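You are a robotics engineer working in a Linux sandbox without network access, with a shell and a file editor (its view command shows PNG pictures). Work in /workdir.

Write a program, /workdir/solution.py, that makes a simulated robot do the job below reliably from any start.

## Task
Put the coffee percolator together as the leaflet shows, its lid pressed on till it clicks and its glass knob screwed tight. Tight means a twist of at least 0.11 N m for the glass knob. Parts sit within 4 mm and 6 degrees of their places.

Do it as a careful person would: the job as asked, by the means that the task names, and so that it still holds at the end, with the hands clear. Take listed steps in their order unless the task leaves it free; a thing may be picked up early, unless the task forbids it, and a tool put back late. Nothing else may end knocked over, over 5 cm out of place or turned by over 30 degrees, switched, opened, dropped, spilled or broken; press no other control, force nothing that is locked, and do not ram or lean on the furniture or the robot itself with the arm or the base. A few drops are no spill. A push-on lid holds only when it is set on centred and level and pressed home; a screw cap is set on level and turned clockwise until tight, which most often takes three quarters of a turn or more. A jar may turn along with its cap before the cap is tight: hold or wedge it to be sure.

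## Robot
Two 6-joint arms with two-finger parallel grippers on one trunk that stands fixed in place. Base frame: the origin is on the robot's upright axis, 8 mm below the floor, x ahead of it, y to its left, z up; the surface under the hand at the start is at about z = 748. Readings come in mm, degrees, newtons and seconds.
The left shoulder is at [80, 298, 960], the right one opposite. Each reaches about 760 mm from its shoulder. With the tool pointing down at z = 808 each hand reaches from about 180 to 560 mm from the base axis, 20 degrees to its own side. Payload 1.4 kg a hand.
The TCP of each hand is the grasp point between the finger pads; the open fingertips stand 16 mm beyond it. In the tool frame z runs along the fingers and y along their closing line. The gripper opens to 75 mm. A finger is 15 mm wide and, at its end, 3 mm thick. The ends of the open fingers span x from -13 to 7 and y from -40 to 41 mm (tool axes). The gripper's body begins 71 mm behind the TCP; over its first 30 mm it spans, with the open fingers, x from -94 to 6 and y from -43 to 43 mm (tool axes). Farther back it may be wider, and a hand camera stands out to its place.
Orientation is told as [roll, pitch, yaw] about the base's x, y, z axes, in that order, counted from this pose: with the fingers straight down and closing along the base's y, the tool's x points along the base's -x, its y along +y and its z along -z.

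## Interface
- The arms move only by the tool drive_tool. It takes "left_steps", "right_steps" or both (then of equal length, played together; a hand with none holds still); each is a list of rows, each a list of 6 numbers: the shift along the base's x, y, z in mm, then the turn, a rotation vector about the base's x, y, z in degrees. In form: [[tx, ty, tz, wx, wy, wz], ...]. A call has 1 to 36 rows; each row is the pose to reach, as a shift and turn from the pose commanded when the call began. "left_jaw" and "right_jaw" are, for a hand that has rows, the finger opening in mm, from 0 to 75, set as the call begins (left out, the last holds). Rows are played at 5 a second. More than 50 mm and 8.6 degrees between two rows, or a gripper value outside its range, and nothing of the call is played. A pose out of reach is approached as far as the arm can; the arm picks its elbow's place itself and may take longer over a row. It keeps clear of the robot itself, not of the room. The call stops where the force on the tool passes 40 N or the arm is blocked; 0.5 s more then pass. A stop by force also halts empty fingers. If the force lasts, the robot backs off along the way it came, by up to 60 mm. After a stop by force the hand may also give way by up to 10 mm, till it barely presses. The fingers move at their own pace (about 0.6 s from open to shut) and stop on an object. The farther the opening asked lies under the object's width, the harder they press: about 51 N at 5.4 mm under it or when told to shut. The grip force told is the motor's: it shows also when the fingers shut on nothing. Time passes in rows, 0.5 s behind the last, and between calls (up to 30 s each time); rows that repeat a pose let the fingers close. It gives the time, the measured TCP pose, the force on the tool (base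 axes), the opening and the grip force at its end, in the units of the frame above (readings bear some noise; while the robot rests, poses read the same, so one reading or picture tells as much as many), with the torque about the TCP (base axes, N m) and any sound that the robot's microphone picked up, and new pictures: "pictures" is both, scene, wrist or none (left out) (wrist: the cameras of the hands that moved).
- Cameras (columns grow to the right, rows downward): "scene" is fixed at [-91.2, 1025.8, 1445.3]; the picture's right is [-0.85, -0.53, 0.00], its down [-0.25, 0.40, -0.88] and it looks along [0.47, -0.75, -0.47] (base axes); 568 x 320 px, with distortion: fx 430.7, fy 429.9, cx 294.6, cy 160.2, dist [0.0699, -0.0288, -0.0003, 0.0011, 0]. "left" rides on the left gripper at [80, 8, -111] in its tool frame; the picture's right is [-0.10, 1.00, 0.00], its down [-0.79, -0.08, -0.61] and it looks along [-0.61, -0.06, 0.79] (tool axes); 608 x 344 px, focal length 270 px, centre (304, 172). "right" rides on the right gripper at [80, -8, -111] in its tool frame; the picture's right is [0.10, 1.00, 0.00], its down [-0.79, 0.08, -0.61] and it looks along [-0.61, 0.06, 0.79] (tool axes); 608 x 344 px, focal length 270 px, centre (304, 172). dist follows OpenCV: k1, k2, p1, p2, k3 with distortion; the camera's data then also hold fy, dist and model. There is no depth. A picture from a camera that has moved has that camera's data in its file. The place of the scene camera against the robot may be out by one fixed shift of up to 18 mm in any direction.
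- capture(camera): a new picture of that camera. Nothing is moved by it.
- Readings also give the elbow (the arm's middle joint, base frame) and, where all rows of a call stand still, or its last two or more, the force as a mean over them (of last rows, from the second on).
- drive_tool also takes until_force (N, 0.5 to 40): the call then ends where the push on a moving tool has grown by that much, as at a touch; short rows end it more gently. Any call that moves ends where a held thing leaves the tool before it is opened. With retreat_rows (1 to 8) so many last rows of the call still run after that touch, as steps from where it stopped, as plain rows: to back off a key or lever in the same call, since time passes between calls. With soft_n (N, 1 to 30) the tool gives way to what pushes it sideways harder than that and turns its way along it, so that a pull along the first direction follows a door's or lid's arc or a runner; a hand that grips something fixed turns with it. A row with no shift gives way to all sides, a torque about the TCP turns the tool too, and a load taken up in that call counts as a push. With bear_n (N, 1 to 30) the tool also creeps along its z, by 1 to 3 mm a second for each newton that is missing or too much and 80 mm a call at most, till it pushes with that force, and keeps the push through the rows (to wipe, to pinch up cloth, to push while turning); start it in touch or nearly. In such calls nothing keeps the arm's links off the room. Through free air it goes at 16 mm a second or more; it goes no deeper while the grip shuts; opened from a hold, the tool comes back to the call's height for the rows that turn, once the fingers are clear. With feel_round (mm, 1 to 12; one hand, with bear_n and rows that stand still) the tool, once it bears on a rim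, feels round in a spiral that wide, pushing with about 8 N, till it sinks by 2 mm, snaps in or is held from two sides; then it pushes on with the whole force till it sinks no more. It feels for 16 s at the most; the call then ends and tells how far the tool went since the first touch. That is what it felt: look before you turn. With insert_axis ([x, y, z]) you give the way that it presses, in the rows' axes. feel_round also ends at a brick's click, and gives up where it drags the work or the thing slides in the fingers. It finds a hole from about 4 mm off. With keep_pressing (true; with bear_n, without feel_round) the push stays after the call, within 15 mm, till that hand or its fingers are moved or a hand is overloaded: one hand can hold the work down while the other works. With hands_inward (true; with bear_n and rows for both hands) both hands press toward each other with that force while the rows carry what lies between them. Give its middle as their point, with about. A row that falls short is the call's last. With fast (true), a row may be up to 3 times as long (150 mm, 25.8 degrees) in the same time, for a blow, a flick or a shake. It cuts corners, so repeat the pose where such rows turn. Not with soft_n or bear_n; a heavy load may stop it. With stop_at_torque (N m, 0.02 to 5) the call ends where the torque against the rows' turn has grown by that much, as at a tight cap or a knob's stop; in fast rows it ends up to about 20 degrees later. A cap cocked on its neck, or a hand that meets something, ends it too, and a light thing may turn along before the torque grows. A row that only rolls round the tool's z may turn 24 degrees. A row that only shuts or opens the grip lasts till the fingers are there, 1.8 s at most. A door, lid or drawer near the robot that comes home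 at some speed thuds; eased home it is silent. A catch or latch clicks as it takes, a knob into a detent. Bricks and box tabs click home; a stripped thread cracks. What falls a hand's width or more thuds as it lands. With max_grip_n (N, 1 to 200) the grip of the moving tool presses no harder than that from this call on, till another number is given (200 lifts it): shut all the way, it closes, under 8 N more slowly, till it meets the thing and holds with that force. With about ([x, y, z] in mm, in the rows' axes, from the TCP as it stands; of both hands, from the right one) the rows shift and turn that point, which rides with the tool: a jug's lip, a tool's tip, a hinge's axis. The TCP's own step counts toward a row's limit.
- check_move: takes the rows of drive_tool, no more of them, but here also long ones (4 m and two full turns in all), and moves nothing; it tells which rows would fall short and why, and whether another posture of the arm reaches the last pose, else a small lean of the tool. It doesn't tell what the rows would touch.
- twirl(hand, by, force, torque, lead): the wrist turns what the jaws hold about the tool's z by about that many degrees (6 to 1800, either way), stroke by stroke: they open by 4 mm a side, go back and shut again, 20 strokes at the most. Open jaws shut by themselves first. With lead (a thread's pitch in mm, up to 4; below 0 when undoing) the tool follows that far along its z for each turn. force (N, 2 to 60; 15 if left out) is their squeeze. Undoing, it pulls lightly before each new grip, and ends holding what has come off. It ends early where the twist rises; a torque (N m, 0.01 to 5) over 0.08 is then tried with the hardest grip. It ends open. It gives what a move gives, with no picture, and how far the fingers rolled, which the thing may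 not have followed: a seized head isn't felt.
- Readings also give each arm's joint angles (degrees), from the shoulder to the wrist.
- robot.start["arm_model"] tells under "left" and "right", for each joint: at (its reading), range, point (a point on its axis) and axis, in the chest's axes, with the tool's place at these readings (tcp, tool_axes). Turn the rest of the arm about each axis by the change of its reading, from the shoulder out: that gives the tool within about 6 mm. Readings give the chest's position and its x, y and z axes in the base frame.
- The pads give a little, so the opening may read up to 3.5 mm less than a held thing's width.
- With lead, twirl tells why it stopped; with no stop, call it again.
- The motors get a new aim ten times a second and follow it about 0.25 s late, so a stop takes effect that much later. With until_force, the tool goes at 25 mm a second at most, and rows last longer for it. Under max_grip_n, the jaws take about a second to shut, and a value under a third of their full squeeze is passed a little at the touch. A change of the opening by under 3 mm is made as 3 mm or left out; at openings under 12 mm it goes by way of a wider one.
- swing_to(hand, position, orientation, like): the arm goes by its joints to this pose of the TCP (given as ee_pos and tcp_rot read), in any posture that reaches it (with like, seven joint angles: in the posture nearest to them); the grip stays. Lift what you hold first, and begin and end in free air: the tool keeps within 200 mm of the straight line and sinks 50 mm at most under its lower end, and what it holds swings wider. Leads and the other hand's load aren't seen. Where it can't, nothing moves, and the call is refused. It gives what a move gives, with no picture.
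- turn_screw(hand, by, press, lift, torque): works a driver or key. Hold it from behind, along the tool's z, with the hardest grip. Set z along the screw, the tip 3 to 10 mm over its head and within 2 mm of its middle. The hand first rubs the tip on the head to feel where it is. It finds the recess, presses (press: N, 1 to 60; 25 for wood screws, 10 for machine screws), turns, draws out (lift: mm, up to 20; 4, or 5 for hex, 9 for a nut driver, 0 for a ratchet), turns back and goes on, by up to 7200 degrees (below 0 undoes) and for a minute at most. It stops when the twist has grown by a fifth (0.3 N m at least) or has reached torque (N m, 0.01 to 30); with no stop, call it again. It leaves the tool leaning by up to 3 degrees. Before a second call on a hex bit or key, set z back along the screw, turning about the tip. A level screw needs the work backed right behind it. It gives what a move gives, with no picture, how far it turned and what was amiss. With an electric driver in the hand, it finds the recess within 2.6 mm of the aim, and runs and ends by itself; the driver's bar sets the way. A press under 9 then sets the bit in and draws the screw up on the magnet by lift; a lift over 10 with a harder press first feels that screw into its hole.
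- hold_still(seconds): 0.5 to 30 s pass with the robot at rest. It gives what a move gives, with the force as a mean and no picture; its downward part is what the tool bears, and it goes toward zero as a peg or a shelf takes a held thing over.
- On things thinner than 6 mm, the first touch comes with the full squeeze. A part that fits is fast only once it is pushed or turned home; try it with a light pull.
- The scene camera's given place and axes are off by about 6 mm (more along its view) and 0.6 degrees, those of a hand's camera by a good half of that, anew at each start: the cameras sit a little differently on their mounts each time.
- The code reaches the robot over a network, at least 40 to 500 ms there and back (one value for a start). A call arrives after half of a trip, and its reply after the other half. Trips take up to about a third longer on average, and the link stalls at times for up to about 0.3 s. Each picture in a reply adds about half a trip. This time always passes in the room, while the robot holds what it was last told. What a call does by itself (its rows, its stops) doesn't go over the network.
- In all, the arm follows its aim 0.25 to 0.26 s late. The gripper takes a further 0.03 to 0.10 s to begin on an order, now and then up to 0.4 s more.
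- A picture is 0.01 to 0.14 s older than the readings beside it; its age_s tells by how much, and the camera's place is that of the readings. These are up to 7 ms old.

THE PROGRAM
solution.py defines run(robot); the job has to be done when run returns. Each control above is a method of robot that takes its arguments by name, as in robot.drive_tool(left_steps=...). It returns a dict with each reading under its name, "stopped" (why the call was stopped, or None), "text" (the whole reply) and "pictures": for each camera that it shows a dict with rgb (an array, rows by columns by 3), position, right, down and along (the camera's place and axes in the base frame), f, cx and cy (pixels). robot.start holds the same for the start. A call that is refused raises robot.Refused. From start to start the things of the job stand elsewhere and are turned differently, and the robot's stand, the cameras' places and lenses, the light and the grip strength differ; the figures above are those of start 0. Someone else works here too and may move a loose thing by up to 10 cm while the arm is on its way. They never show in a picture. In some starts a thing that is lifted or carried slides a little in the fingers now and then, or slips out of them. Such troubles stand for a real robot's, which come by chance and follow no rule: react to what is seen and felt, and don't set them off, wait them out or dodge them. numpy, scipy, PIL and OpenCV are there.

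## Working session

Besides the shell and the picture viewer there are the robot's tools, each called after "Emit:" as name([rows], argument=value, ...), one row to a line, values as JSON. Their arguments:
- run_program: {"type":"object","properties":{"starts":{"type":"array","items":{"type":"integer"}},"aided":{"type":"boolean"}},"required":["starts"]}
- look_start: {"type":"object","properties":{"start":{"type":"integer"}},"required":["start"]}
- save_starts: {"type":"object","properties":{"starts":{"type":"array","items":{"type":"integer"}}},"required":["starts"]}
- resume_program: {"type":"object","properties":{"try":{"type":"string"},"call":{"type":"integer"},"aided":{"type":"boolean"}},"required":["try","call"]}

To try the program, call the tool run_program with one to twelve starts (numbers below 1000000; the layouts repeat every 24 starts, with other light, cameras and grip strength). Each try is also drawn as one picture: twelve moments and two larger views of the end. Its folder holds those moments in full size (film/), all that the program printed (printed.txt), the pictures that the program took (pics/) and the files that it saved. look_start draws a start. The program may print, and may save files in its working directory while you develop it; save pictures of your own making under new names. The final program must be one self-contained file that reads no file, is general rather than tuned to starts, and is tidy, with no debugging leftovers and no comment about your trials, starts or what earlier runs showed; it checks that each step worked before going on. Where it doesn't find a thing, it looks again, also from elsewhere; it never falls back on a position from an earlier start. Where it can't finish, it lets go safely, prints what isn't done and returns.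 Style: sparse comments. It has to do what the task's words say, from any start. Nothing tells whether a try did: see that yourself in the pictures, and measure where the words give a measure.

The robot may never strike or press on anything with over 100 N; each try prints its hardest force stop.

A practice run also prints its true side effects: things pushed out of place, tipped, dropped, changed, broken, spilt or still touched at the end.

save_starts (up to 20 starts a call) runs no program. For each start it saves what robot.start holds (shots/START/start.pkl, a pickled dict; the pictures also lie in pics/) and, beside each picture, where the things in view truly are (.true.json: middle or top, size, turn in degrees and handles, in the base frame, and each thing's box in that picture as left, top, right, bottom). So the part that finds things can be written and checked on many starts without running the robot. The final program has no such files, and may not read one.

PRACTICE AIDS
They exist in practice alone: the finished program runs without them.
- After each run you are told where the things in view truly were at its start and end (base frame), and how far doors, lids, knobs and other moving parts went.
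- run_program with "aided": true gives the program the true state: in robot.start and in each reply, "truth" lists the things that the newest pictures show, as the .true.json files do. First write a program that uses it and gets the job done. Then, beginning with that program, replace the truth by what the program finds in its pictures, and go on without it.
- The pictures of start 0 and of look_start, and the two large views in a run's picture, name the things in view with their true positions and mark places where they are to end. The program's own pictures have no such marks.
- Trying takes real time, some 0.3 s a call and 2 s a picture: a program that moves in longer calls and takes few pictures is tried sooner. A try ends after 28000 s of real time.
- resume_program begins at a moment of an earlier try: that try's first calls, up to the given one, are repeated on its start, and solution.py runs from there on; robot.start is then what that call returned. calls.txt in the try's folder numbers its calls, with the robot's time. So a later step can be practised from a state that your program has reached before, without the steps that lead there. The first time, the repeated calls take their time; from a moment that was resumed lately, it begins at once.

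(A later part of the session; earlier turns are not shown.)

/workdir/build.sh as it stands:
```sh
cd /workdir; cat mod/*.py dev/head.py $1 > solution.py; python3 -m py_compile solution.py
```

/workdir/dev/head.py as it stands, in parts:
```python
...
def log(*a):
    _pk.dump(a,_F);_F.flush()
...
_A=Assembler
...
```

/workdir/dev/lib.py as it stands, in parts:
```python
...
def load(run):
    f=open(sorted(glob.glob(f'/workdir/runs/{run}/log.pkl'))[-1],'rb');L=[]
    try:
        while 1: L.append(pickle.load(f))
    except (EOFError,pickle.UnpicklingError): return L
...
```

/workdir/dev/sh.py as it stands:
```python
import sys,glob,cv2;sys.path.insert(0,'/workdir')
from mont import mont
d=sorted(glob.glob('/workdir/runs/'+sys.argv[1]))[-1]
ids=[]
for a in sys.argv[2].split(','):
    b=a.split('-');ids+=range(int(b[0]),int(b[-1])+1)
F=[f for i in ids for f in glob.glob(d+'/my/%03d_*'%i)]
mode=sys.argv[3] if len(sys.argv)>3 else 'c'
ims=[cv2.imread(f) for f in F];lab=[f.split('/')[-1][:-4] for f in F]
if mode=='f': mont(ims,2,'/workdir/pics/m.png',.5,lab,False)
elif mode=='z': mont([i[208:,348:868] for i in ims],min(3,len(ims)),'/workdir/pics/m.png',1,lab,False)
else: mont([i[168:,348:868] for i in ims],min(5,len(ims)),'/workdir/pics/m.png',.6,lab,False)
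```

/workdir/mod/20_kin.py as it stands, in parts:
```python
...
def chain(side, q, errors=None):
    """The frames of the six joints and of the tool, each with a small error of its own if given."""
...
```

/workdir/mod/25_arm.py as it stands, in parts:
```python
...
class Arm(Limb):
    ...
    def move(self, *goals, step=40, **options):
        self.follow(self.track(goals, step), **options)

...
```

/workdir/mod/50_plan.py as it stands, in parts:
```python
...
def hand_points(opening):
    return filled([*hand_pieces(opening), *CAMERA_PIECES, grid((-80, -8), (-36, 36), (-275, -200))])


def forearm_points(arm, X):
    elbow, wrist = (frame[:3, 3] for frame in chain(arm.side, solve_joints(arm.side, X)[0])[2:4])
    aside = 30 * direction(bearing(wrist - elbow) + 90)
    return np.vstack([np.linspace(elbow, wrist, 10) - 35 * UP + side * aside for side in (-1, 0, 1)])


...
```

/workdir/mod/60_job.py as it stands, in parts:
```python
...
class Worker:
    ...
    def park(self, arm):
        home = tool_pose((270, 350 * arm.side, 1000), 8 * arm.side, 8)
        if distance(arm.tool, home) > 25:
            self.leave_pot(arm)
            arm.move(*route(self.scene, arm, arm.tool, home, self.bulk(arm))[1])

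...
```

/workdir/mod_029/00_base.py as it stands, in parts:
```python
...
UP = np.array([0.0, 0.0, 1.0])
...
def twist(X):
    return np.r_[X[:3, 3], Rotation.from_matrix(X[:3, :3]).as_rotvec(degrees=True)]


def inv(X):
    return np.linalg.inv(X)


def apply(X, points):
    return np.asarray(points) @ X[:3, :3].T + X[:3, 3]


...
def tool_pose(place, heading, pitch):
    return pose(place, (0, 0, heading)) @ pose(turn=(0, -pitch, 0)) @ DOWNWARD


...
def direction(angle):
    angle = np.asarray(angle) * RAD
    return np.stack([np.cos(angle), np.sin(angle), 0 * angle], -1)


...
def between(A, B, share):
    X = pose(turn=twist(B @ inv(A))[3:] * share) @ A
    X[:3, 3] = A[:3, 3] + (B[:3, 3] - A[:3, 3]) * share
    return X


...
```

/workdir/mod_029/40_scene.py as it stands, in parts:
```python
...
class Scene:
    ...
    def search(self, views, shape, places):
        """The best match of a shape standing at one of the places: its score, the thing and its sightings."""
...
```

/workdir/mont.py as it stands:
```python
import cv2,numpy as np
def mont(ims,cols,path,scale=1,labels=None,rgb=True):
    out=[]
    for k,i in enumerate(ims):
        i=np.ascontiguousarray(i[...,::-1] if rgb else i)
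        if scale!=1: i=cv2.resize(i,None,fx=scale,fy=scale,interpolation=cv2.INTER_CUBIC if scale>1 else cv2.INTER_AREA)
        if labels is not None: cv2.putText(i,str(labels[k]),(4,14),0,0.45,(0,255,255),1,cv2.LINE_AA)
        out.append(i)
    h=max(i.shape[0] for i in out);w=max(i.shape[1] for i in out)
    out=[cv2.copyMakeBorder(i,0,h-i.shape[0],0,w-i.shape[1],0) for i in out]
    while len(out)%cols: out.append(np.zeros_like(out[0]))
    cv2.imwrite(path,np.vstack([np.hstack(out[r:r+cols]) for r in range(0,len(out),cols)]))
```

Emit:
run_program(starts=[3,4,16,20,59,61,64,69], aided=true)

```text
start 3: the program ran to its end; ended at 323 s after 201 calls; force stops 0; side effects: perk filter is still touched; picture: runs/031_start3/film.png
truly, at the start (base frame, mm): percolator pot middle [621.0, -90.0, 819.0], turned 28.0 degrees; pump stem middle [741.0, 76.0, 823.0], turned -103.0 degrees; stem spring middle [478.0, -138.0, 754.0], turned -141.0 degrees; coffee basket middle [490.0, 202.0, 764.0], turned -12.0 degrees; mesh filter middle [459.0, 39.0, 761.0], turned -174.0 degrees; spreader plate middle [739.0, -279.0, 751.0], turned 55.0 degrees; seal ring middle [446.0, -191.0, 748.0], turned -6.0 degrees; percolator lid middle [553.0, -288.0, 763.0], turned 112.0 degrees; glass knob middle [556.0, 94.0, 760.0], turned -95.0 degrees; rubber grommet middle [470.0, -567.0, 751.0], turned -94.0 degrees; cover thumb nut middle [522.0, 425.0, 750.0], turned -94.0 degrees; cover thumb nut middle [516.0, 350.0, 750.0], turned -94.0 degrees; rubber grommet middle [466.0, -619.0, 751.0], turned -94.0 degrees; burner thumb nut middle [462.0, -676.0, 750.0], turned -94.0 degrees; large burner cap middle [556.0, -563.0, 748.0], turned -94.0 degrees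; spares holder middle [542.0, 624.0, 753.0], turned -94.0 degrees
truly, at the end (base frame, mm): percolator pot middle [535.0, -59.0, 819.0], turned 17.0 degrees; pump stem middle [521.0, -62.0, 827.0], turned -116.0 degrees; coffee basket middle [521.0, -62.0, 854.0], turned -38.0 degrees; mesh filter middle [266.0, -349.0, 976.0], turned 149.0 degrees; spreader plate middle [739.0, -279.0, 751.0], turned 55.0 degrees; seal ring middle [446.0, -191.0, 748.0], turned -6.0 degrees; percolator lid middle [553.0, -288.0, 763.0], turned 112.0 degrees; glass knob middle [556.0, 94.0, 760.0], turned -95.0 degrees; cover thumb nut middle [516.0, 350.0, 750.0], turned -94.0 degrees; rubber grommet middle [470.0, -567.0, 751.0], turned -94.0 degrees; rubber grommet middle [466.0, -619.0, 751.0], turned -94.0 degrees; large burner cap middle [556.0, -563.0, 748.0], turned -94.0 degrees
Setback: a pose was not reached
Setback: a move was refused (it found no way there; nothing moved)
Setback: a move was refused (it found no way there; nothing moved)
Setback: a move was refused (it found no way there; nothing moved)
Setback: a move was refused (it found no way there; nothing moved)
Setback: a move was refused (it found no way there; nothing moved)
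Not fitted: filter, plate, lid, seal ring, knob

start 4: the program ran to its end; ended at 435 s after 212 calls; force stops 0; side effects: none; picture: runs/031_start4/film.png
truly, at the start (base frame, mm): percolator pot middle [650.0, -44.0, 825.0], turned -154.0 degrees; pump stem middle [778.0, 105.0, 828.0], turned -126.0 degrees; stem spring middle [477.0, -219.0, 760.0], turned -80.0 degrees; coffee basket middle [633.0, 148.0, 770.0], turned 9.0 degrees; mesh filter middle [494.0, 170.0, 766.0], turned 130.0 degrees; spreader plate middle [732.0, -283.0, 757.0], turned -119.0 degrees; seal ring middle [447.0, -30.0, 754.0], turned -120.0 degrees; percolator lid middle [514.0, -330.0, 769.0], turned 106.0 degrees; glass knob middle [455.0, -102.0, 765.0], turned 106.0 degrees
truly, at the end (base frame, mm): percolator pot middle [775.0, -14.0, 825.0], turned -144.0 degrees; pump stem middle [468.0, 60.0, 828.0], turned -101.0 degrees; stem spring middle [477.0, -219.0, 760.0], turned -80.0 degrees; coffee basket middle [633.0, 148.0, 770.0], turned 9.0 degrees; mesh filter middle [494.0, 170.0, 766.0], turned 130.0 degrees; spreader plate middle [732.0, -283.0, 757.0], turned -119.0 degrees; seal ring middle [447.0, -30.0, 754.0], turned -120.0 degrees; percolator lid middle [514.0, -330.0, 769.0], turned 106.0 degrees; glass knob middle [455.0, -102.0, 765.0], turned 106.0 degrees; cover thumb nut middle [519.0, 388.0, 756.0], turned -96.0 degrees; rubber grommet middle [452.0, -528.0, 756.0], turned -96.0 degrees; rubber grommet middle [447.0, -580.0, 756.0], turned -96.0 degrees; large burner cap middle [538.0, -526.0, 754.0], turned -96.0 degrees; burner thumb nut middle [441.0, -637.0, 756.0], turned -96.0 degrees; large flame ring middle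 [524.0, -614.0, 754.0], turned -96.0 degrees
Setback: the pot is not where it was
Setback: the pot is not where it was
Setback: the stem is out of reach
Setback: the stem is out of reach
Setback: the stem is out of reach
Setback: the stem is out of reach
Setback: the stem is out of reach
Not fitted: stem, spring, basket, filter, plate, lid, seal ring, knob

start 16: the program ran to its end; ended at 678 s after 364 calls; force stops 0; side effects: none; picture: runs/031_start16/film.png
truly, at the start (base frame, mm): percolator pot middle [674.0, 57.0, 825.0], turned 176.0 degrees; pump stem middle [667.0, 280.0, 828.0], turned -109.0 degrees; stem spring middle [439.0, 132.0, 760.0], turned 143.0 degrees; coffee basket middle [552.0, 206.0, 770.0], turned -180.0 degrees; mesh filter middle [423.0, 226.0, 766.0], turned -37.0 degrees; spreader plate middle [784.0, -154.0, 757.0], turned 110.0 degrees; seal ring middle [467.0, -105.0, 754.0], turned -29.0 degrees; percolator lid middle [594.0, -112.0, 769.0], turned -84.0 degrees; glass knob middle [488.0, 71.0, 765.0], turned -18.0 degrees; rubber grommet middle [552.0, -448.0, 756.0], turned -84.0 degrees; rubber grommet middle [557.0, -500.0, 756.0], turned -84.0 degrees; burner thumb nut middle [563.0, -557.0, 756.0], turned -84.0 degrees; cover thumb nut middle [433.0, 463.0, 756.0], turned -84.0 degrees; large burner cap middle [635.0, -428.0, 754.0], turned -84.0 degrees
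truly, at the end (base frame, mm): percolator pot middle [494.0, -26.0, 825.0], turned -178.0 degrees; pump stem middle [507.0, -26.0, 832.0], turned -137.0 degrees; coffee basket middle [506.0, -25.0, 859.0], turned 158.0 degrees; mesh filter middle [507.0, -26.0, 859.0], turned -70.0 degrees; spreader plate middle [784.0, -154.0, 757.0], turned 110.0 degrees; seal ring middle [467.0, -105.0, 754.0], turned -29.0 degrees; percolator lid middle [594.0, -112.0, 769.0], turned -84.0 degrees; glass knob middle [488.0, 71.0, 765.0], turned -18.0 degrees; cover thumb nut middle [433.0, 463.0, 756.0], turned -84.0 degrees; cover thumb nut middle [425.0, 538.0, 756.0], turned -84.0 degrees; rubber grommet middle [552.0, -448.0, 756.0], turned -84.0 degrees; rubber grommet middle [557.0, -500.0, 756.0], turned -84.0 degrees; panel cover middle [613.0, 426.0, 781.0], turned 6.0 degrees; burner thumb nut middle [563.0, -557.0, 756.0], turned -84.0 degrees; large burner cap middle [635.0, -428.0, 754.0], turned -84.0 degrees
Setback: the filter is not where it was
Setback: the plate is out of reach
Setback: the plate is out of reach
Setback: the plate is out of reach
Setback: the plate is out of reach
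Setback: the plate is out of reach
Not fitted: plate, lid, seal ring, knob

start 20: the program ran to its end; ended at 643 s after 419 calls; force stops 0; side effects: none; picture: runs/031_start20/film.png
truly, at the start (base frame, mm): percolator pot middle [691.0, -93.0, 819.0], turned -14.0 degrees; pump stem middle [715.0, 56.0, 823.0], turned 97.0 degrees; stem spring middle [501.0, -142.0, 754.0], turned 174.0 degrees; coffee basket middle [558.0, 67.0, 764.0], turned 137.0 degrees; mesh filter middle [435.0, 67.0, 761.0], turned -2.0 degrees; spreader plate middle [694.0, -269.0, 751.0], turned 15.0 degrees; seal ring middle [402.0, -152.0, 748.0], turned -66.0 degrees; percolator lid middle [492.0, -340.0, 763.0], turned -135.0 degrees; glass knob middle [561.0, -215.0, 760.0], turned 161.0 degrees; cover thumb nut middle [476.0, 414.0, 750.0], turned -91.0 degrees; cover thumb nut middle [474.0, 339.0, 750.0], turned -91.0 degrees; spares holder middle [485.0, 614.0, 753.0], turned -91.0 degrees; fuse panel middle [648.0, 501.0, 795.0], turned -91.0 degrees
truly, at the end (base frame, mm): percolator pot middle [515.0, -52.0, 819.0], turned 16.0 degrees; pump stem middle [502.0, -57.0, 827.0], turned 81.0 degrees; coffee basket middle [502.0, -56.0, 855.0], turned 123.0 degrees; mesh filter middle [437.0, 69.0, 761.0], turned -3.0 degrees; spreader plate middle [694.0, -269.0, 751.0], turned 15.0 degrees; seal ring middle [402.0, -152.0, 748.0], turned -66.0 degrees; percolator lid middle [492.0, -340.0, 763.0], turned -135.0 degrees; glass knob middle [561.0, -215.0, 760.0], turned 161.0 degrees; cover thumb nut middle [474.0, 339.0, 750.0], turned -91.0 degrees; cover thumb nut middle [476.0, 414.0, 750.0], turned -91.0 degrees; rubber grommet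 middle [481.0, -580.0, 751.0], turned -91.0 degrees; spares holder middle [485.0, 614.0, 753.0], turned -91.0 degrees; rubber grommet middle [480.0, -632.0, 751.0], turned -91.0 degrees; large burner cap middle [566.0, -570.0, 748.0], turned -91.0 degrees; panel cover middle [648.0, 281.0, 776.0], turned -1.0 degrees
Setback: a pose was not reached
Setback: stopped in row 9 (left hand): the arm was blocked (arm near the other arm); the commanded pose is now the measured one
Setback: stopped in row 9 (left hand): the arm was blocked (arm near the other arm); the commanded pose is now the measured one
Setback: stopped in row 9 (left hand): the arm was blocked (arm near the other arm); the commanded pose is now the measured one
Setback: stopped in row 9 (left hand): the arm was blocked (arm near the other arm); the commanded pose is now the measured one
Not fitted: filter, plate, lid, seal ring, knob

start 59: the program ran to its end; ended at 714 s after 549 calls; force stops 1, the hardest at 58 N; side effects: perk basket is still touched; picture: runs/031_start59/film.png
truly, at the start (base frame, mm): percolator pot middle [641.0, -52.0, 820.0], turned 171.0 degrees; pump stem middle [451.0, -34.0, 824.0], turned 65.0 degrees; stem spring middle [751.0, 122.0, 755.0], turned 68.0 degrees; coffee basket middle [581.0, 98.0, 765.0], turned -108.0 degrees; mesh filter middle [427.0, 157.0, 762.0], turned 27.0 degrees; spreader plate middle [716.0, -212.0, 752.0], turned 127.0 degrees; seal ring middle [571.0, -241.0, 749.0], turned -107.0 degrees; percolator lid middle [425.0, -230.0, 764.0], turned 88.0 degrees; glass knob middle [438.0, -123.0, 761.0], turned 77.0 degrees; cover thumb nut middle [422.0, 343.0, 751.0], turned -88.0 degrees; cover thumb nut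 middle [419.0, 418.0, 751.0], turned -88.0 degrees; panel cover middle [599.0, 294.0, 777.0], turned 2.0 degrees
truly, at the end (base frame, mm): percolator pot middle [550.0, -82.0, 820.0], turned 150.0 degrees; pump stem middle [560.0, -89.0, 828.0], turned 54.0 degrees; coffee basket middle [268.0, -352.0, 985.0], turned -147.0 degrees; mesh filter middle [427.0, 157.0, 762.0], turned 27.0 degrees; spreader plate middle [716.0, -212.0, 752.0], turned 127.0 degrees; seal ring middle [571.0, -241.0, 749.0], turned -107.0 degrees; percolator lid middle [425.0, -230.0, 764.0], turned 88.0 degrees; glass knob middle [438.0, -123.0, 761.0], turned 77.0 degrees; cover thumb nut middle [422.0, 343.0, 751.0], turned -88.0 degrees; cover thumb nut middle [419.0, 418.0, 751.0], turned -88.0 degrees; panel cover middle [594.0, 331.0, 777.0], turned 2.0 degrees; rubber grommet middle [478.0, -575.0, 752.0], turned -88.0 degrees; spares holder middle [418.0, 618.0, 754.0], turned -88.0 degrees; fuse panel middle [586.0, 513.0, 796.0], turned -88.0 degrees; rubber grommet middle [479.0, -626.0, 752.0], turned -88.0 degrees; large burner cap middle [562.0, -561.0, 749.0], turned -88.0 degrees
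Setback: stopped in row 2 (left hand): the force on the tool passed its limit at 58 N (the readings are from after the stop); the commanded pose is now the measured one
Setback: a pose was not reached
Setback: a pose was not reached
Setback: a pose was not reached
Setback: a pose was not reached
Setback: a pose was not reached
Setback: a move was refused (it found no way there; nothing moved)
Not fitted: basket, filter, plate, lid, seal ring, knob

start 61: the program ran to its end; ended at 352 s after 282 calls; force stops 0; side effects: perk filter is still touched; picture: runs/031_start61/film.png
truly, at the start (base frame, mm): percolator pot middle [548.0, 12.0, 806.0], turned -33.0 degrees; pump stem middle [580.0, 185.0, 809.0], turned 112.0 degrees; stem spring middle [281.0, 77.0, 741.0], turned 53.0 degrees; coffee basket middle [423.0, 222.0, 751.0], turned 95.0 degrees; mesh filter middle [275.0, 324.0, 747.0], turned 172.0 degrees; spreader plate middle [560.0, -160.0, 738.0], turned 15.0 degrees; seal ring middle [285.0, -35.0, 735.0], turned -143.0 degrees; percolator lid middle [385.0, -191.0, 750.0], turned -3.0 degrees; glass knob middle [390.0, 25.0, 746.0], turned -43.0 degrees; panel cover middle [508.0, 379.0, 762.0], turned -1.0 degrees; cover thumb nut middle [335.0, 438.0, 737.0], turned -91.0 degrees; cover thumb nut middle [337.0, 513.0, 737.0], turned -91.0 degrees
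truly, at the end (base frame, mm): percolator pot middle [464.0, -60.0, 806.0], turned -1.0 degrees; pump stem middle [450.0, -62.0, 814.0], turned 83.0 degrees; coffee basket middle [450.0, -61.0, 841.0], turned 66.0 degrees; mesh filter middle [266.0, 306.0, 747.0], turned 171.0 degrees; spreader plate middle [560.0, -160.0, 738.0], turned 15.0 degrees; percolator lid middle [385.0, -191.0, 750.0], turned -3.0 degrees; glass knob middle [390.0, 25.0, 746.0], turned -43.0 degrees; panel cover middle [508.0, 379.0, 762.0], turned -1.0 degrees; fuse panel middle [509.0, 599.0, 782.0], turned -91.0 degrees; spares holder middle [347.0, 713.0, 740.0], turned -91.0 degrees
Setback: a pose was not reached
Setback: a pose was not reached
Setback: a pose was not reached
Setback: a pose was not reached
Setback: a pose was not reached
Setback: a pose was not reached
Not fitted: filter, plate, lid, seal ring, knob

start 64: the program ran to its end; ended at 670 s after 517 calls; force stops 0; side effects: none; picture: runs/031_start64/film.png
truly, at the start (base frame, mm): percolator pot middle [624.0, 51.0, 808.0], turned 176.0 degrees; pump stem middle [618.0, 275.0, 812.0], turned -109.0 degrees; stem spring middle [389.0, 126.0, 743.0], turned 143.0 degrees; coffee basket middle [502.0, 200.0, 753.0], turned -180.0 degrees; mesh filter middle [373.0, 220.0, 750.0], turned -37.0 degrees; spreader plate middle [734.0, -159.0, 740.0], turned 110.0 degrees; seal ring middle [417.0, -110.0, 737.0], turned -29.0 degrees; percolator lid middle [544.0, -117.0, 752.0], turned -84.0 degrees; glass knob middle [438.0, 66.0, 749.0], turned -18.0 degrees; rubber grommet middle [502.0, -453.0, 740.0], turned -84.0 degrees; cover thumb nut middle [383.0, 458.0, 739.0], turned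 -84.0 degrees; rubber grommet middle [507.0, -505.0, 740.0], turned -84.0 degrees; burner thumb nut middle [513.0, -562.0, 739.0], turned -84.0 degrees; panel cover middle [563.0, 421.0, 765.0], turned 6.0 degrees; cover thumb nut middle [375.0, 533.0, 739.0], turned -84.0 degrees; large burner cap middle [585.0, -434.0, 737.0], turned -84.0 degrees
truly, at the end (base frame, mm): percolator pot middle [511.0, 14.0, 808.0], turned -155.0 degrees; seal ring middle [520.0, 20.0, 910.0], turned -20.0 degrees; percolator lid middle [523.0, 19.0, 894.0], turned -70.0 degrees; glass knob middle [438.0, 66.0, 749.0], turned -18.0 degrees; rubber grommet middle [502.0, -453.0, 740.0], turned -84.0 degrees; panel cover middle [563.0, 421.0, 765.0], turned 6.0 degrees; rubber grommet middle [507.0, -505.0, 740.0], turned -84.0 degrees; burner thumb nut middle [513.0, -562.0, 739.0], turned -84.0 degrees; large burner cap middle [585.0, -434.0, 737.0], turned -84.0 degrees; large flame ring middle [590.0, -523.0, 738.0], turned -84.0 degrees
Setback: stopped in row 4 (left hand): the held thing left the tool; the commanded pose is now the measured one
Setback: the seal ring is not to be seen in its place
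Setback: the seal ring is not to be seen in its place
Setback: the seal ring is not to be seen in its place
Setback: the seal ring is not to be seen in its place
Not fitted: seal ring, knob

start 69: the program ran to its end; ended at 318 s after 182 calls; force stops 0; side effects: none; picture: runs/031_start69/film.png
truly, at the start (base frame, mm): percolator pot middle [535.0, -40.0, 818.0], turned -89.0 degrees; pump stem middle [656.0, 151.0, 822.0], turned -46.0 degrees; stem spring middle [692.0, 9.0, 753.0], turned 110.0 degrees; coffee basket middle [538.0, 188.0, 763.0], turned 77.0 degrees; mesh filter middle [380.0, 181.0, 760.0], turned 164.0 degrees; spreader plate middle [581.0, -230.0, 750.0], turned 2.0 degrees; seal ring middle [698.0, -120.0, 747.0], turned -27.0 degrees; percolator lid middle [419.0, -253.0, 762.0], turned 165.0 degrees; glass knob middle [392.0, -102.0, 759.0], turned -79.0 degrees; rubber grommet middle [416.0, -537.0, 750.0], turned -93.0 degrees; burner thumb nut middle [411.0, -646.0, 749.0], turned -93.0 degrees; large burner cap middle [501.0, -530.0, 747.0], turned -93.0 degrees; cover thumb nut middle [433.0, 382.0, 749.0], turned -93.0 degrees; large flame ring middle [492.0, -619.0, 748.0], turned -93.0 degrees; panel cover middle [605.0, 319.0, 775.0], turned -3.0 degrees; large burner head middle [488.0, -706.0, 754.0], turned -93.0 degrees
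truly, at the end (base frame, mm): percolator pot middle [426.0, 16.0, 818.0], turned -45.0 degrees; stem spring middle [692.0, 9.0, 753.0], turned 110.0 degrees; coffee basket middle [538.0, 188.0, 763.0], turned 77.0 degrees; mesh filter middle [380.0, 181.0, 760.0], turned 164.0 degrees; spreader plate middle [581.0, -230.0, 750.0], turned 2.0 degrees; seal ring middle [698.0, -120.0, 747.0], turned -27.0 degrees; percolator lid middle [419.0, -253.0, 762.0], turned 165.0 degrees; glass knob middle [392.0, -102.0, 759.0], turned -79.0 degrees; rubber grommet middle [416.0, -537.0, 750.0], turned -93.0 degrees; rubber grommet middle [413.0, -589.0, 750.0], turned -93.0 degrees; large burner cap middle [501.0, -530.0, 747.0], turned -93.0 degrees; panel cover middle [605.0, 319.0, 775.0], turned -3.0 degrees; burner thumb nut middle [411.0, -646.0, 749.0], turned -93.0 degrees; large flame ring middle [492.0, -619.0, 748.0], turned -93.0 degrees
Setback: a pose is out of reach
Setback: a pose is out of reach
Setback: a pose is out of reach
Setback: a pose is out of reach
Setback: the spring is not where it was
Not fitted: spring, basket, filter, plate, lid, seal ring, knob
```

```bash
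cd /workdir; for s in 3 20 61; do echo "--- $s"; ./L 031_start$s | grep -m1 -B6 -A3 SETBACK | cut -c1-150;  done
```

```text
--- 3
== ck 180 filter 288.8
filter right cost 1.87 pitch 27.0 h 13 t 288.8
#45 pick [(.77,462)] [2.43 0.12 3.58] [24.47 11.71 -45.58]
#46 pick [(.77,461 .77,457)] [2.46 0.34 3.57] [0.38 0.36 -0.32]
 grip 20.3 28.4
 ! 191 left hand out of reach,approached as far as the arm can: row 9 (row 9: the arm would meet the other arm; short by 23.0 mm and 5.0 degrees)
SETBACK a pose was not reached
 ! 192 right hand out of reach,approached as far as the arm can: row 1 (row 1: the arm would meet the other arm; short by 10.0 mm and 1.0 degrees)
SETBACK a move was refused (it found no way there; nothing moved)
SETBACK a move was refused (it found no way there; nothing moved)
--- 20
== ck 224 filter 317.3
filter right cost 2.65 pitch 27.0 h 13 t 317.3
#49 pick [(.69,466)] [1.7 -1.44 2.82] [19.68 16.78 -46.65]
#50 pick [(.73,469 .75,464)] [1.44 -1.37 3. ] [-0.56 1.22 -0.26]
 grip 21.8 27.0
 ! 237 left hand out of reach,approached as far as the arm can: row 9 (row 9: the arm would meet the other arm; short by 29.0 mm and 6.0 degrees)
SETBACK a pose was not reached
 ! 242 right hand out of reach,approached as far as the arm can: row 3 (row 3: the arm would meet the other arm; short by 6.0 mm and 0.0 degrees)
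table 743.39 handle 15 ([515.0,-52.0,819.0],[744.0,894.0],yaw,16.0,tilt,0)
== ck 270 filter 386.9
--- 61
 ! 258 right hand out of reach,approached as far as the arm can: row 1 (row 1: the arm would meet the other arm; short by 43.0 mm and 5.0 degrees)
 ! 260 right hand out of reach,approached as far as the arm can: row 1 (row 1: the arm would meet the other arm; short by 51.0 mm and 5.0 degrees)
 ! 262 right hand out of reach,approached as far as the arm can: row 1 (row 1: the arm would meet the other arm; short by 49.0 mm and 5.0 degrees)
#69 pick [(.65,386 .53,324)] [-0.13 -0.04 4.15] [0.9 -0.64 2.21]
 grip 21.8 27.7
 ! 268 left hand out of reach,approached as far as the arm can: row 1 (row 1: the arm would meet the other arm; short by 15.0 mm and 3.0 degrees)
SETBACK a pose was not reached
 ! 270 right hand out of reach,approached as far as the arm can: row 1 (row 1: the arm would meet the other arm; short by 9.0 mm and 1.0 degrees)
 ! 274 right hand out of reach,approached as far as the arm can: row 1 (row 1: the arm would meet the other arm; short by 22.0 mm and 2.0 degrees)
SETBACK a pose was not reached
```

```bash
cd /workdir && cat > dev/e7.py <<'E'

def run(robot):
    job=_A(robot);L,R=job.arms
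    for arm in job.arms: job.park(arm)
    rnd=np.random.default_rng(1)
    for place,hd,p in (((450,0,960),38,25),((420,100,960),30,27),((350,120,960),75,20),((520,-60,950),10,45)):
        R.move(tool_pose(place,hd,p),jaw=30)
        for k in range(24):
            a,pitch,z,r=rnd.uniform(-45,45),rnd.uniform(10,45),rnd.uniform(800,990),rnd.uniform(260,520)
            P=[tool_pose(L.root+r*direction(h)+z*UP,h+a,pitch) for h in np.linspace(10,-60,36)]
            rows=[[*(X[:3,3]-L.aim[:3,3]),*twist(X@inv(L.aim))[3:]] for X in P]
            log('chk',R.q,P,robot.check_move(left_steps=rows)['text'])
    job.park(R)
E
sh build.sh dev/e7.py
```

```text
(no output)
```

Emit:
run_program(starts=[8], aided=true)

```text
start 8: the program ran to its end; ended at 45 s after 105 calls; force stops 0; side effects: none; picture: runs/032_start8/film.png
truly, at the start (base frame, mm): percolator pot middle [609.0, 73.0, 810.0], turned 8.0 degrees; pump stem middle [650.0, 308.0, 813.0], turned 147.0 degrees; stem spring middle [603.0, 181.0, 745.0], turned -1.0 degrees; coffee basket middle [465.0, 257.0, 755.0], turned -85.0 degrees; mesh filter middle [336.0, 222.0, 751.0], turned -120.0 degrees; spreader plate middle [610.0, -95.0, 742.0], turned -108.0 degrees; seal ring middle [328.0, 19.0, 739.0], turned 153.0 degrees; percolator lid middle [450.0, -207.0, 754.0], turned 79.0 degrees; glass knob middle [363.0, 131.0, 750.0], turned 2.0 degrees; cover thumb nut middle [363.0, 506.0, 741.0], turned -88.0 degrees; panel cover middle [539.0, 456.0, 766.0], turned 2.0 degrees; cover thumb nut middle [360.0, 581.0, 741.0], turned -88.0 degrees
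truly, at the end (base frame, mm): percolator pot middle [609.0, 73.0, 810.0], turned 8.0 degrees; pump stem middle [650.0, 308.0, 813.0], turned 147.0 degrees; stem spring middle [603.0, 181.0, 745.0], turned -1.0 degrees; coffee basket middle [465.0, 257.0, 755.0], turned -85.0 degrees; mesh filter middle [336.0, 222.0, 751.0], turned -120.0 degrees; spreader plate middle [610.0, -95.0, 742.0], turned -108.0 degrees; seal ring middle [328.0, 19.0, 739.0], turned 153.0 degrees; percolator lid middle [450.0, -207.0, 754.0], turned 79.0 degrees; glass knob middle [363.0, 131.0, 750.0], turned 2.0 degrees; rubber grommet middle [417.0, -412.0, 741.0], turned -88.0 degrees; cover thumb nut middle [363.0, 506.0, 741.0], turned -88.0 degrees; rubber grommet middle [418.0, -464.0, 741.0], turned -88.0 degrees; burner thumb nut middle [420.0, -521.0, 741.0], turned -88.0 degrees; large burner cap middle [501.0, -398.0, 739.0], turned -88.0 degrees; cover thumb nut middle [360.0, 581.0, 741.0], turned -88.0 degrees; panel cover middle [539.0, 456.0, 766.0], turned 2.0 degrees
```

```bash
cd /workdir && cat > dev/a.py <<'E'
from dev.lib import *
import re
class A: pass
l_,r_=A(),A();l_.side=1;r_.side=-1
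O=[]
for l in [l for l in load('032_start8') if l[0]=='chk']:
    m=re.search(r'row ([\d, ]+) \(row \d+: ([^;]*)',l[3])
    if m and 'other' in m[2]:
        k=int(m[1].split(',')[0])
        if k==1: continue
        X=between(l[2][k-2],l[2][k-1],.5);Y=chain(-1,l[1])[6]
        a=np.vstack([apply(X,hand_points(75)),forearm_points(l_,X)]);b=np.vstack([apply(Y,hand_points(30)),forearm_points(r_,Y)])
        d,j=cKDTree(b).query(a);i=d.argmin()
        O.append('%d %s %s'%(d[i],apply(inv(X),a[i]).round().astype(int).tolist(),apply(inv(Y),b[j[i]]).round().astype(int).tolist()))
print(' | '.join(sorted(O,key=lambda s:int(s.split()[0]))).replace(', ',','))
E
python3 -m dev.a
```

```text
1 [-80,-36,-200] [-94,44,-80] | 1 [-8,-36,-238] [-88,15,-66] | 2 [-44,37,-61] [7,35,-71] | 2 [-80,-36,-183] [-94,44,-80] | 2 [-95,-38,-54] [-20,36,-118] | 2 [-77,-29,-101] [-61,44,-70] | 2 [-68,-38,-47] [51,14,-127] | 3 [-68,-36,-118] [-95,21,-54] | 3 [-80,24,-118] [-94,44,-80] | 3 [-94,-44,-101] [-20,24,-118] | 3 [-24,-51,-65] [-26,15,-14] | 3 [-80,-36,-225] [-94,44,-80] | 3 [-80,-36,-200] [-94,-44,-70] | 4 [-20,-36,-183] [-94,15,-80] | 4 [-80,-24,-118] [-95,15,-54] | 4 [-44,-44,-101] [-94,44,-70] | 4 [-61,-15,-70] [-94,44,-70] | 4 [-80,-36,-183] [-77,44,-75] | 4 [-8,-36,-238] [-88,22,-69] | 4 [-94,29,-101] [7,43,-59] | 5 [-80,-36,-134] [-94,44,-101] | 5 [-68,-36,-118] [-61,44,-80] | 5 [-61,-44,-101] [-44,44,-70] | 5 [-94,-15,-70] [-61,44,-101] | 6 [-80,-24,-183] [-94,44,-70] | 6 [-80,-36,-200] [-94,44,-70] | 6 [-94,44,-80] [-94,44,-101] | 6 [-8,-36,-167] [-94,44,-70] | 6 [-94,-44,-101] [-94,44,-80] | 6 [-88,38,-66] [7,9,-140] | 7 [-20,-36,-118] [-94,44,-70] | 7 [-80,-36,-225] [-94,44,-70] | 8 [-8,-36,-101] [-94,44,-70] | 8 [-94,-44,-101] [-27,44,-70] | 8 [-80,-36,-200] [-95,15,-54] | 9 [-68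,-36,-183] [-94,44,-101] | 9 [71,-21,-120] [-95,21,-54] | 9 [-35,-56,-58] [-27,44,-80] | 10 [-95,-38,-54] [7,20,-3] | 10 [-44,-52,-220] [-95,-21,-54] | 10 [-95,-37,-54] [-16,24,-29] | 11 [-80,-36,-225] [-95,21,-54] | 13 [19,-27,-234] [-94,44,-80] | 13 [84,-21,-137] [-95,21,-54] | 13 [-80,-36,-150] [-61,44,-70] | 15 [-33,-52,-218] [-94,44,-70] | 16 [-8,-36,-167] [-95,-15,-54] | 17 [-8,-36,-275] [-80,24,-200] | 18 [-80,-36,-200] [-95,21,-54] | 19 [-80,-36,-200] [-94,44,-70] | 20 [-68,-36,-200] [-94,-44,-70] | 22 [-80,-36,-151] [-36,22,-29] | 22 [6,-44,-101] [-94,-44,-70] | 24 [102,54,-296] [-95,15,-71] | 24 [-44,-44,-101] [-94,-44,-70] | 27 [-55,-52,-71] [88,21,-101] | 28 [-94,44,-101] [7,36,-44] | 33 [-94,-29,-101] [7,20,-3] | 34 [137,75,-262] [-95,15,-54] | 38 [-80,-36,-150] [-44,44,-70] | 41 [-80,-36,-200] [-61,44,-70] | 46 [-34,-87,-216] [-80,-36,-150] | 47 [-94,-44,-101] [-21,23,-22] | 47 [-80,-36,-167] [-11,44,-75]
```

```bash
cd /workdir && ./L 031_start4 | head -40 | cut -c1-150; python3 dev/sh.py 031_start4 1-9 f
```

```text
table 750.03 handle 204 ([650.0,-44.0,825.0],[750.0,900.0],yaw,-154.0,tilt,0)
== ck 28 pot 47.6
rearrange? pot 507.73 1.77
pot right cost 1.77 pitch 48.0 h 128 t 47.6
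#1 pick [(.36,417)] [1.27 -4.17 0.86] [42.31 2.65 -31.81]
SETBACK the pot is not where it was
table 750.5 handle 204 ([747.0,-31.0,825.0],[750.0,900.0],yaw,-155.0,tilt,0)
== ck 55 pot 111.0
rearrange? pot 739.25 14.32
pot right cost 14.32 pitch 75.0 h 128 t 111.0
#2 pick [(.9,178)] [1.21 -2.72 2.85] [54.2 5.83 -7.25]
#3 pick [(.26,147)] [2.44 -2.5 2.06] [0.72 0.92 -0.89]
SETBACK the pot is not where it was
table 750.6 handle 216 ([775.0,-14.0,825.0],[750.0,900.0],yaw,-144.0,tilt,0)
== ck 94 pot 189.9
== ck 94 stem 189.9
rearrange? stem 1253.67 17.86
stem left cost 17.86 pitch 78.0 h 128 t 189.9
#4 pick [(.8,119)] [0.4 1.76 4.52] [53.29 -14.36 -0.87]
#5 pick [(.83,92)] [0.52 3.81 4.97] [-0.17 1.86 -0.23]
#6 pick [(.84,91 .85,91)] [0.31 3.71 4.77] [-0.49 0.73 -0.83]
 grip 6.5 43.2
 stand 1009.77 [470. 60. 764.6] 24.73 3
#7 confirm [(.84,80)] [-0.19 -0.18 0.82] ([468.0,60.0,828.0],[750.0,907.0],yaw,-101.0,tilt,0)
rearrange? stem 1000.12 0.07
SETBACK the stem is out of reach
table 750.76 handle 216 ([775.0,-14.0,825.0],[750.0,900.0],yaw,-144.0,tilt,0)
== ck 140 stem 284.9
rearrange? stem 1000.05 0.07
SETBACK the stem is out of reach
table 750.98 handle 216 ([775.0,-14.0,825.0],[750.0,900.0],yaw,-144.0,tilt,0)
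== ck 164 stem 335.9
rearrange? stem 1000.05 0.07
SETBACK the stem is out of reach
table 751.04 handle 219 ([775.0,-14.0,825.0],[750.0,900.0],yaw,-144.0,tilt,0)
== ck 188 stem 383.4
rearrange? stem 1000.04 0.07
SETBACK the stem is out of reach
table 751.18 handle 216 ([775.0,-14.0,825.0],[750.0,900.0],yaw,-144.0,tilt,0)
== ck 212 stem 434.5
```

View /workdir/pics/m.png

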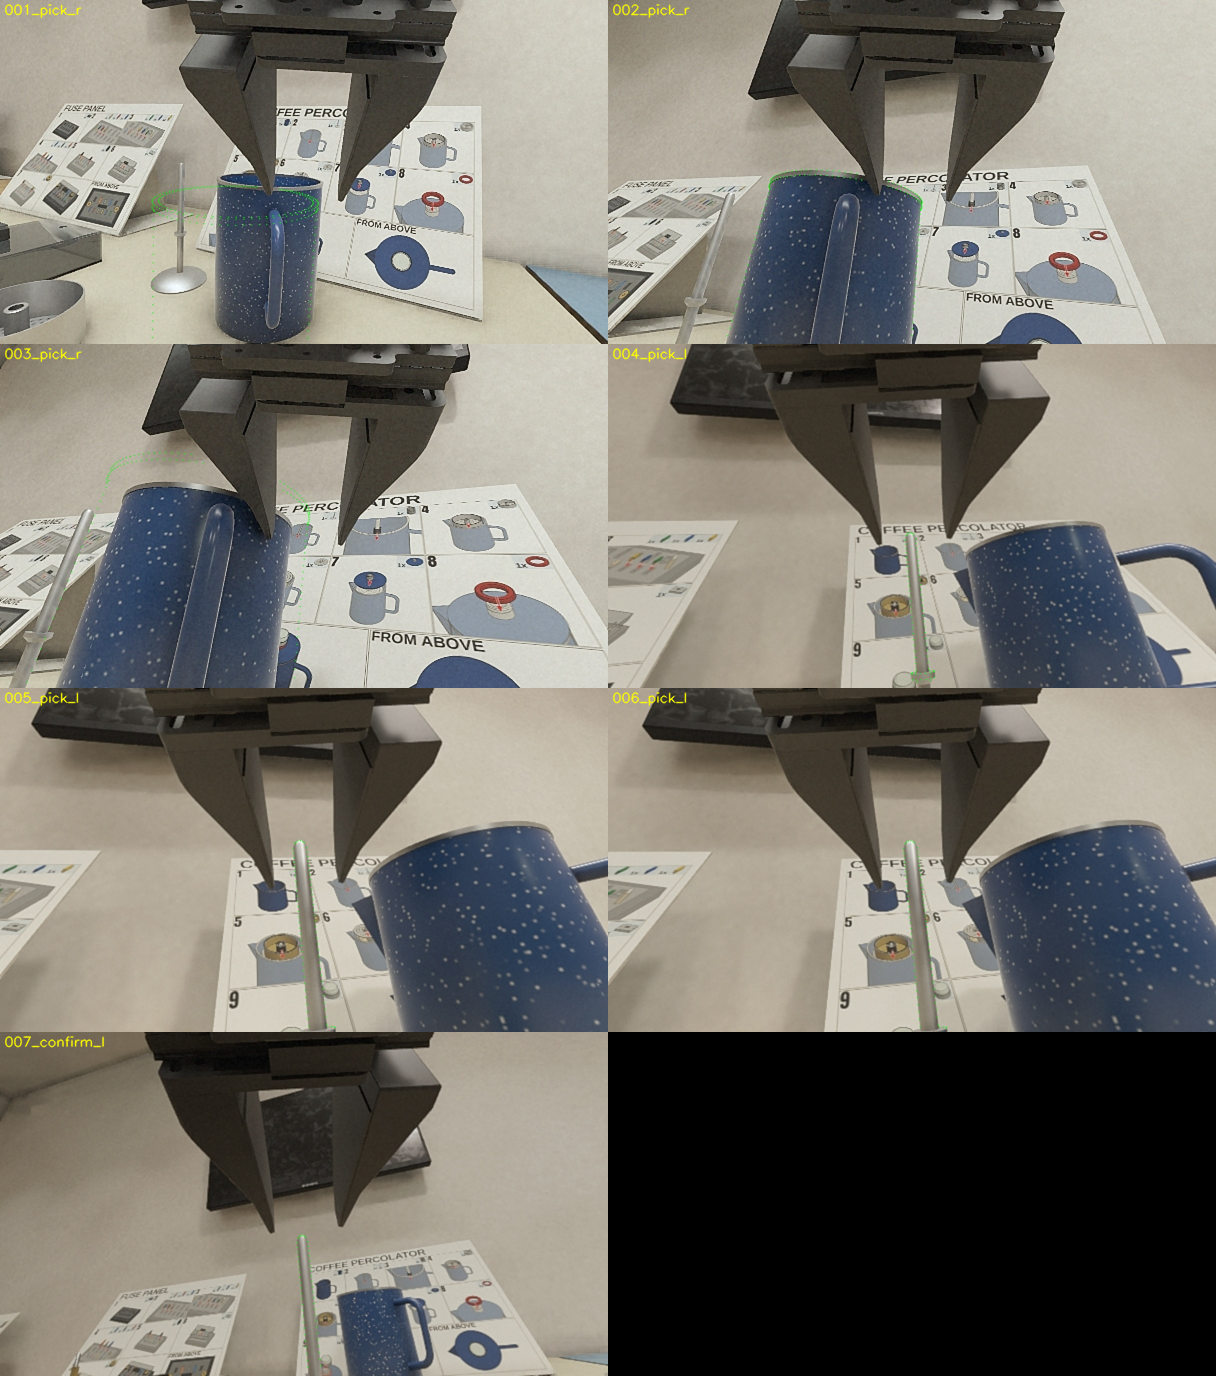

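```bash
cd /workdir && grep -h -A8 "^pot " runs/0{29,31}*/log.txt | grep -E "^pot|confirm" | cut -c1-75 | paste - - ; for s in 16 69; do echo "--- $s"; ./L 031_start$s | grep -m1 -B5 "SETBACK.*out of reach" | cut -c1-150;  done; echo "--- 59";  ./L 031_start59 | sed -n '/ck.*spring/,$p' | cut -c1-130 | head -50
```

```text
pot left cost 0.99 pitch 39.0 h 128 t 39.3	#3 confirm [(0.84, 401)] [-1.17  3.74  0.73] ([485.0, 1.0, 807.0], [732.0, 
pot right cost 0.07 pitch 39.0 h 128 t 39.4	#3 confirm [(0.8, 410)] [-2.25 -2.98  0.87] ([399.0, -94.0, 818.0], [743.0,
pot left cost 0.07 pitch 39.0 h 128 t 42.3	#4 confirm [(0.84, 403)] [-3.12 -1.46  2.52] ([474.0, 47.0, 810.0], [735.0,
pot left cost 3.28 pitch 52.5 h 128 t 49.0	#4 confirm [(0.84, 415)] [-0.42 -1.04  3.01] ([494.0, -26.0, 825.0], [750.0
pot right cost 1.77 pitch 48.0 h 128 t 37.8	#3 confirm [(0.79, 409)] [-3.43 -4.03  2.33] ([515.0, -52.0, 819.0], [744.0
pot right cost 0.07 pitch 39.0 h 128 t 42.6	#3 confirm [(0.82, 411)] [-1.87  1.25  3.04] ([535.0, -59.0, 819.0], [744.0
pot right cost 1.77 pitch 48.0 h 128 t 47.6	pot right cost 14.32 pitch 75.0 h 128 t 111.0
pot right cost 0.99 pitch 45.0 h 128 t 39.3	#3 confirm [(0.74, 413)] [-5.01  1.89  1.81] ([550.0, -82.0, 820.0], [745.0
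pot left cost 0.07 pitch 39.0 h 128 t 38.2	#3 confirm [(0.8, 407)] [-3.52  0.13  4.56] ([464.0, -60.0, 806.0], [731.0,
pot left cost 0.42 pitch 42.0 h 128 t 36.4	#3 confirm [(0.81, 407)] [-3.94 -1.26  3.82] ([511.0, 14.0, 808.0], [733.0,
pot right cost 0.3 pitch 39.0 h 128 t 36.8	#3 confirm [(0.8, 396)] [ 0.36 -5.06  3.67] ([426.0, 16.0, 818.0], [743.0, 
--- 16
#56#57 held filt [-1. 1.2 123.5] t1.3 [(.8,328 .84,325 .78,347 .73,144)] T[-1.3 0.5 122. ] t1 T[-0.3 -0.5 4. ] t0
== ck 260 settle 473.4
#58#59 seat filt [-0.4 -0.3 90.3] t1.5 [(.7,269 .73,91)] T[-0.3 -0.5 92. ] t0 
#60#61 stem stem [0.5 -0.1 3.8] t0.0 [(.77,26 .71,24)] T[-0.3 -0.5 4. ] t0 
== ck 266 plate 483.6
SETBACK the plate is out of reach
--- 69
== ck 64 settle 106.0
#8#9 seat stem [-0.6 -0.3 3.7] t0.2 [(.61,130 .78,30)] T[-0.6 1.6 4. ] t0 
== ck 70 spring 114.2
spring left cost 37.25 pitch 49.5 h 7 t 114.2
#10 pick [(.56,53)] [3.76 3.25 3.26] [40.75 -14.61 -31.83]
SETBACK a pose is out of reach
--- 59
== ck 88 spring 141.6
rearrange? basket 149.39 0.0
basket left cost 0.0 pitch 24.0 h 18 t 141.6
#13 pick [(.6,434)] [2.43 1.21 3.17] [27.26 -6.52 -42.7 ]
#14 pick [(.59,432 .61,440)] [3.22 1.39 2.79] [-0.03 1.56 0.09]
#15 pick [(.58,432 .63,440)] [2.74 1.73 3.29] [-1.19 0.91 0.65]
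 grip 14.0 33.6
 stand 99.77 [460. 50. 758.43] 9.15 3
#16 confirm [(.65,449)] [-1.04 -0.49 2.24] ([453.0,49.0,765.0],[745.0,785.0],yaw,-99.0,tilt,0)
rearrange? spring 1197.78 46.38
spring left cost 46.38 pitch 55.5 h 7 t 178.3
#17 pick [(.72,52)] [1.44 1.56 5.45] [49.16 -11.48 -21.17]
 ! 122 left hand out of reach,approached as far as the arm can: row 2 (row 2: the arm is stretched; short by 34.0 mm and 4.0 degre
 ! 125 left hand out of reach,approached as far as the arm can: row 1 (row 1: the arm is stretched; short by 25.0 mm and 3.0 degre
 !stopped 128 stopped in row 2 (left hand): the force on the tool passed its limit at 58 N (the readings are from after the stop);
SETBACK stopped in row 2 (left hand): the force on the tool passed its limit at 58 N (the readings are from after the stop); the c
table 744.07 handle 147 ([550.0,-82.0,820.0],[745.0,895.0],yaw,150.0,tilt,0)
== ck 155 spring 243.8
rearrange? spring 1195.18 43.98
spring left cost 43.98 pitch 55.5 h 7 t 243.8
#18 pick [(.78,52)] [1.63 1.69 5.4 ] [49.05 -9.53 -21.44]
#19 pick [(.77,52 .7,52)] [1.9 2.09 5.44] [1.2 0.42 2.51]
#20 pick [(.78,52 .81,52)] [1.77 1.59 5.26] [-0.63 -0.57 -0.55]
 grip 13.8 15.0
 stand 28.64 [460. 470. 758.07] 77.25 3
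#21 confirm [(.83,52)] [1.56 2.85 2.72] ([466.0,469.0,755.0],[745.0,765.0],yaw,129.0,tilt,0)
spring left cost 8.92 pitch 48.0 h 7 t 297.3
#22 pick [(.84,52)] [1.78 -0.43 1.52] [32.25 27.29 -31.37]
#23 pick [(.82,52 .61,68)] [1.21 -0.32 1.66] [-1.09 1.27 0.44]
 grip 13.8 14.2
== ck 199 over pot 324.5
#24#25 held spri [2.7 -2.4 188. ] t0.5 [(.85,303 .92,29 .69,394 .26,14)] T[-1.5 0.6 191. ] t1 T[-1.5 -0.4 4. ] t1
#26#27 held spri [-0.4 1.4 164.4] t1.2 [(.78,401 .66,32 .7,374 .5,10)] T[-3.5 3.6 168. ] t1 T[-1.5 -0.4 4. ] t1
#28#29 held spri [1.2 0.4 167.4] t0.4 [(.78,400 .9,29 .7,375 .51,8)] T[-1.5 2.6 169. ] t1 T[-1.5 -0.4 4. ] t1
#30#31 held spri [1.2 0.5 161.9] t4.9 [(.76,404 .78,27 .7,367 .25,9)] T[-2.5 2.6 161. ] t1 T[-1.5 -0.4 4. ] t1
#32#33 held spri [1.3 0.1 165.1] t0.8 [(.77,402 .67,22 .7,370)] T[-2.5 2.6 164. ] t1 T[-1.5 -0.4 4. ] t0
#34#35 held spri [1.5 0.3 162.5] t0.4 [(.77,404 .74,23 .7,367)] T[-1.5 2.6 161. ] t1 T[-1.5 -0.4 4. ] t1
#36#37 held spri [3.1 -0.8 177.6] t3.4 [(.78,394 .84,27 .71,389 .33,12)] T[-1.5 1.6 177. ] t3 T[-1.5 -0.4 4. ] t0
#38#39 held spri [0.2 1.5 165. ] t1.2 [(.78,402 .76,26 .7,368)] T[-3.5 3.6 163. ] t6 T[-1.5 -0.4 4. ] t0
#40#41 held spri [3.1 0.2 167.2] t0.4 [(.78,400 .78,26 .7,369 .26,9)] T[-0.5 2.6 166. ] t6 T[-1.5 -0.4 4. ] t0
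#42#43 held spri [4.2 -0.8 162.2] t0.2 [(.77,402 .74,25 .7,366 .38,13)] T[-0.5 1.6 160. ] t7 T[-0.5 -1.4 4. ] t0
#44#45 held spri [4.3 -0.5 166.5] t0.1 [(.78,400 .8,26 .71,369 .34,8)] T[0.5 1.6 165. ] t7 T[-1.5 -0.4 4. ] t0
#46#47 held spri [1. 0.4 165.5] t1.1 [(.79,402 .82,26 .71,370 .27,10)] T[-3.5 2.6 164. ] t6 T[-1.5 -0.4 4. ] t0
#48#49 held spri [-1.8 -0.7 167.5] t1.0 [(.79,400 .82,27 .7,371 .32,12)] T[-5.5 1.6 166. ] t6 T[-1.5 -0.4 4. ] t0
#50#51 held spri [1.3 0.6 166.1] t1.1 [(.77,401 .86,23 .7,369)] T[-2.5 2.6 164. ] t7 T[-1.5 -0.4 4. ] t0
#52#53 held spri [0.1 1.3 165.9] t0.7 [(.78,402 .77,24 .7,369 .23,8)] T[-3.5 3.6 164. ] t6 T[-1.5 -0.4 4. ] t0
#54#55 held spri [0.5 1.1 165.7] t1.3 [(.78,402 .84,24 .71,369 .24,9)] T[-3.5 3.6 164. ] t6 T[-1.5 -0.4 4. ] t0
#56#57 held spri [-0.5 2.2 161.7] t1.1 [(.78,405 .91,22 .71,367)] T[-3.5 3.6 160. ] t7 T[-1.5 -0.4 4. ] t0
#58#59 held spri [0.1 1.3 172.8] t0.6 [(.8,398 .88,21 .7,377)] T[-3.5 3.6 171. ] t8 T[-1.5 -0.4 4. ] t0
#60#61 held spri [1.7 3.1 168.4] t0.3 [(.79,400 .86,22 .71,371 .34,8)] T[-1.5 5.6 166. ] t8 T[-1.5 -0.4 4. ] t0
```

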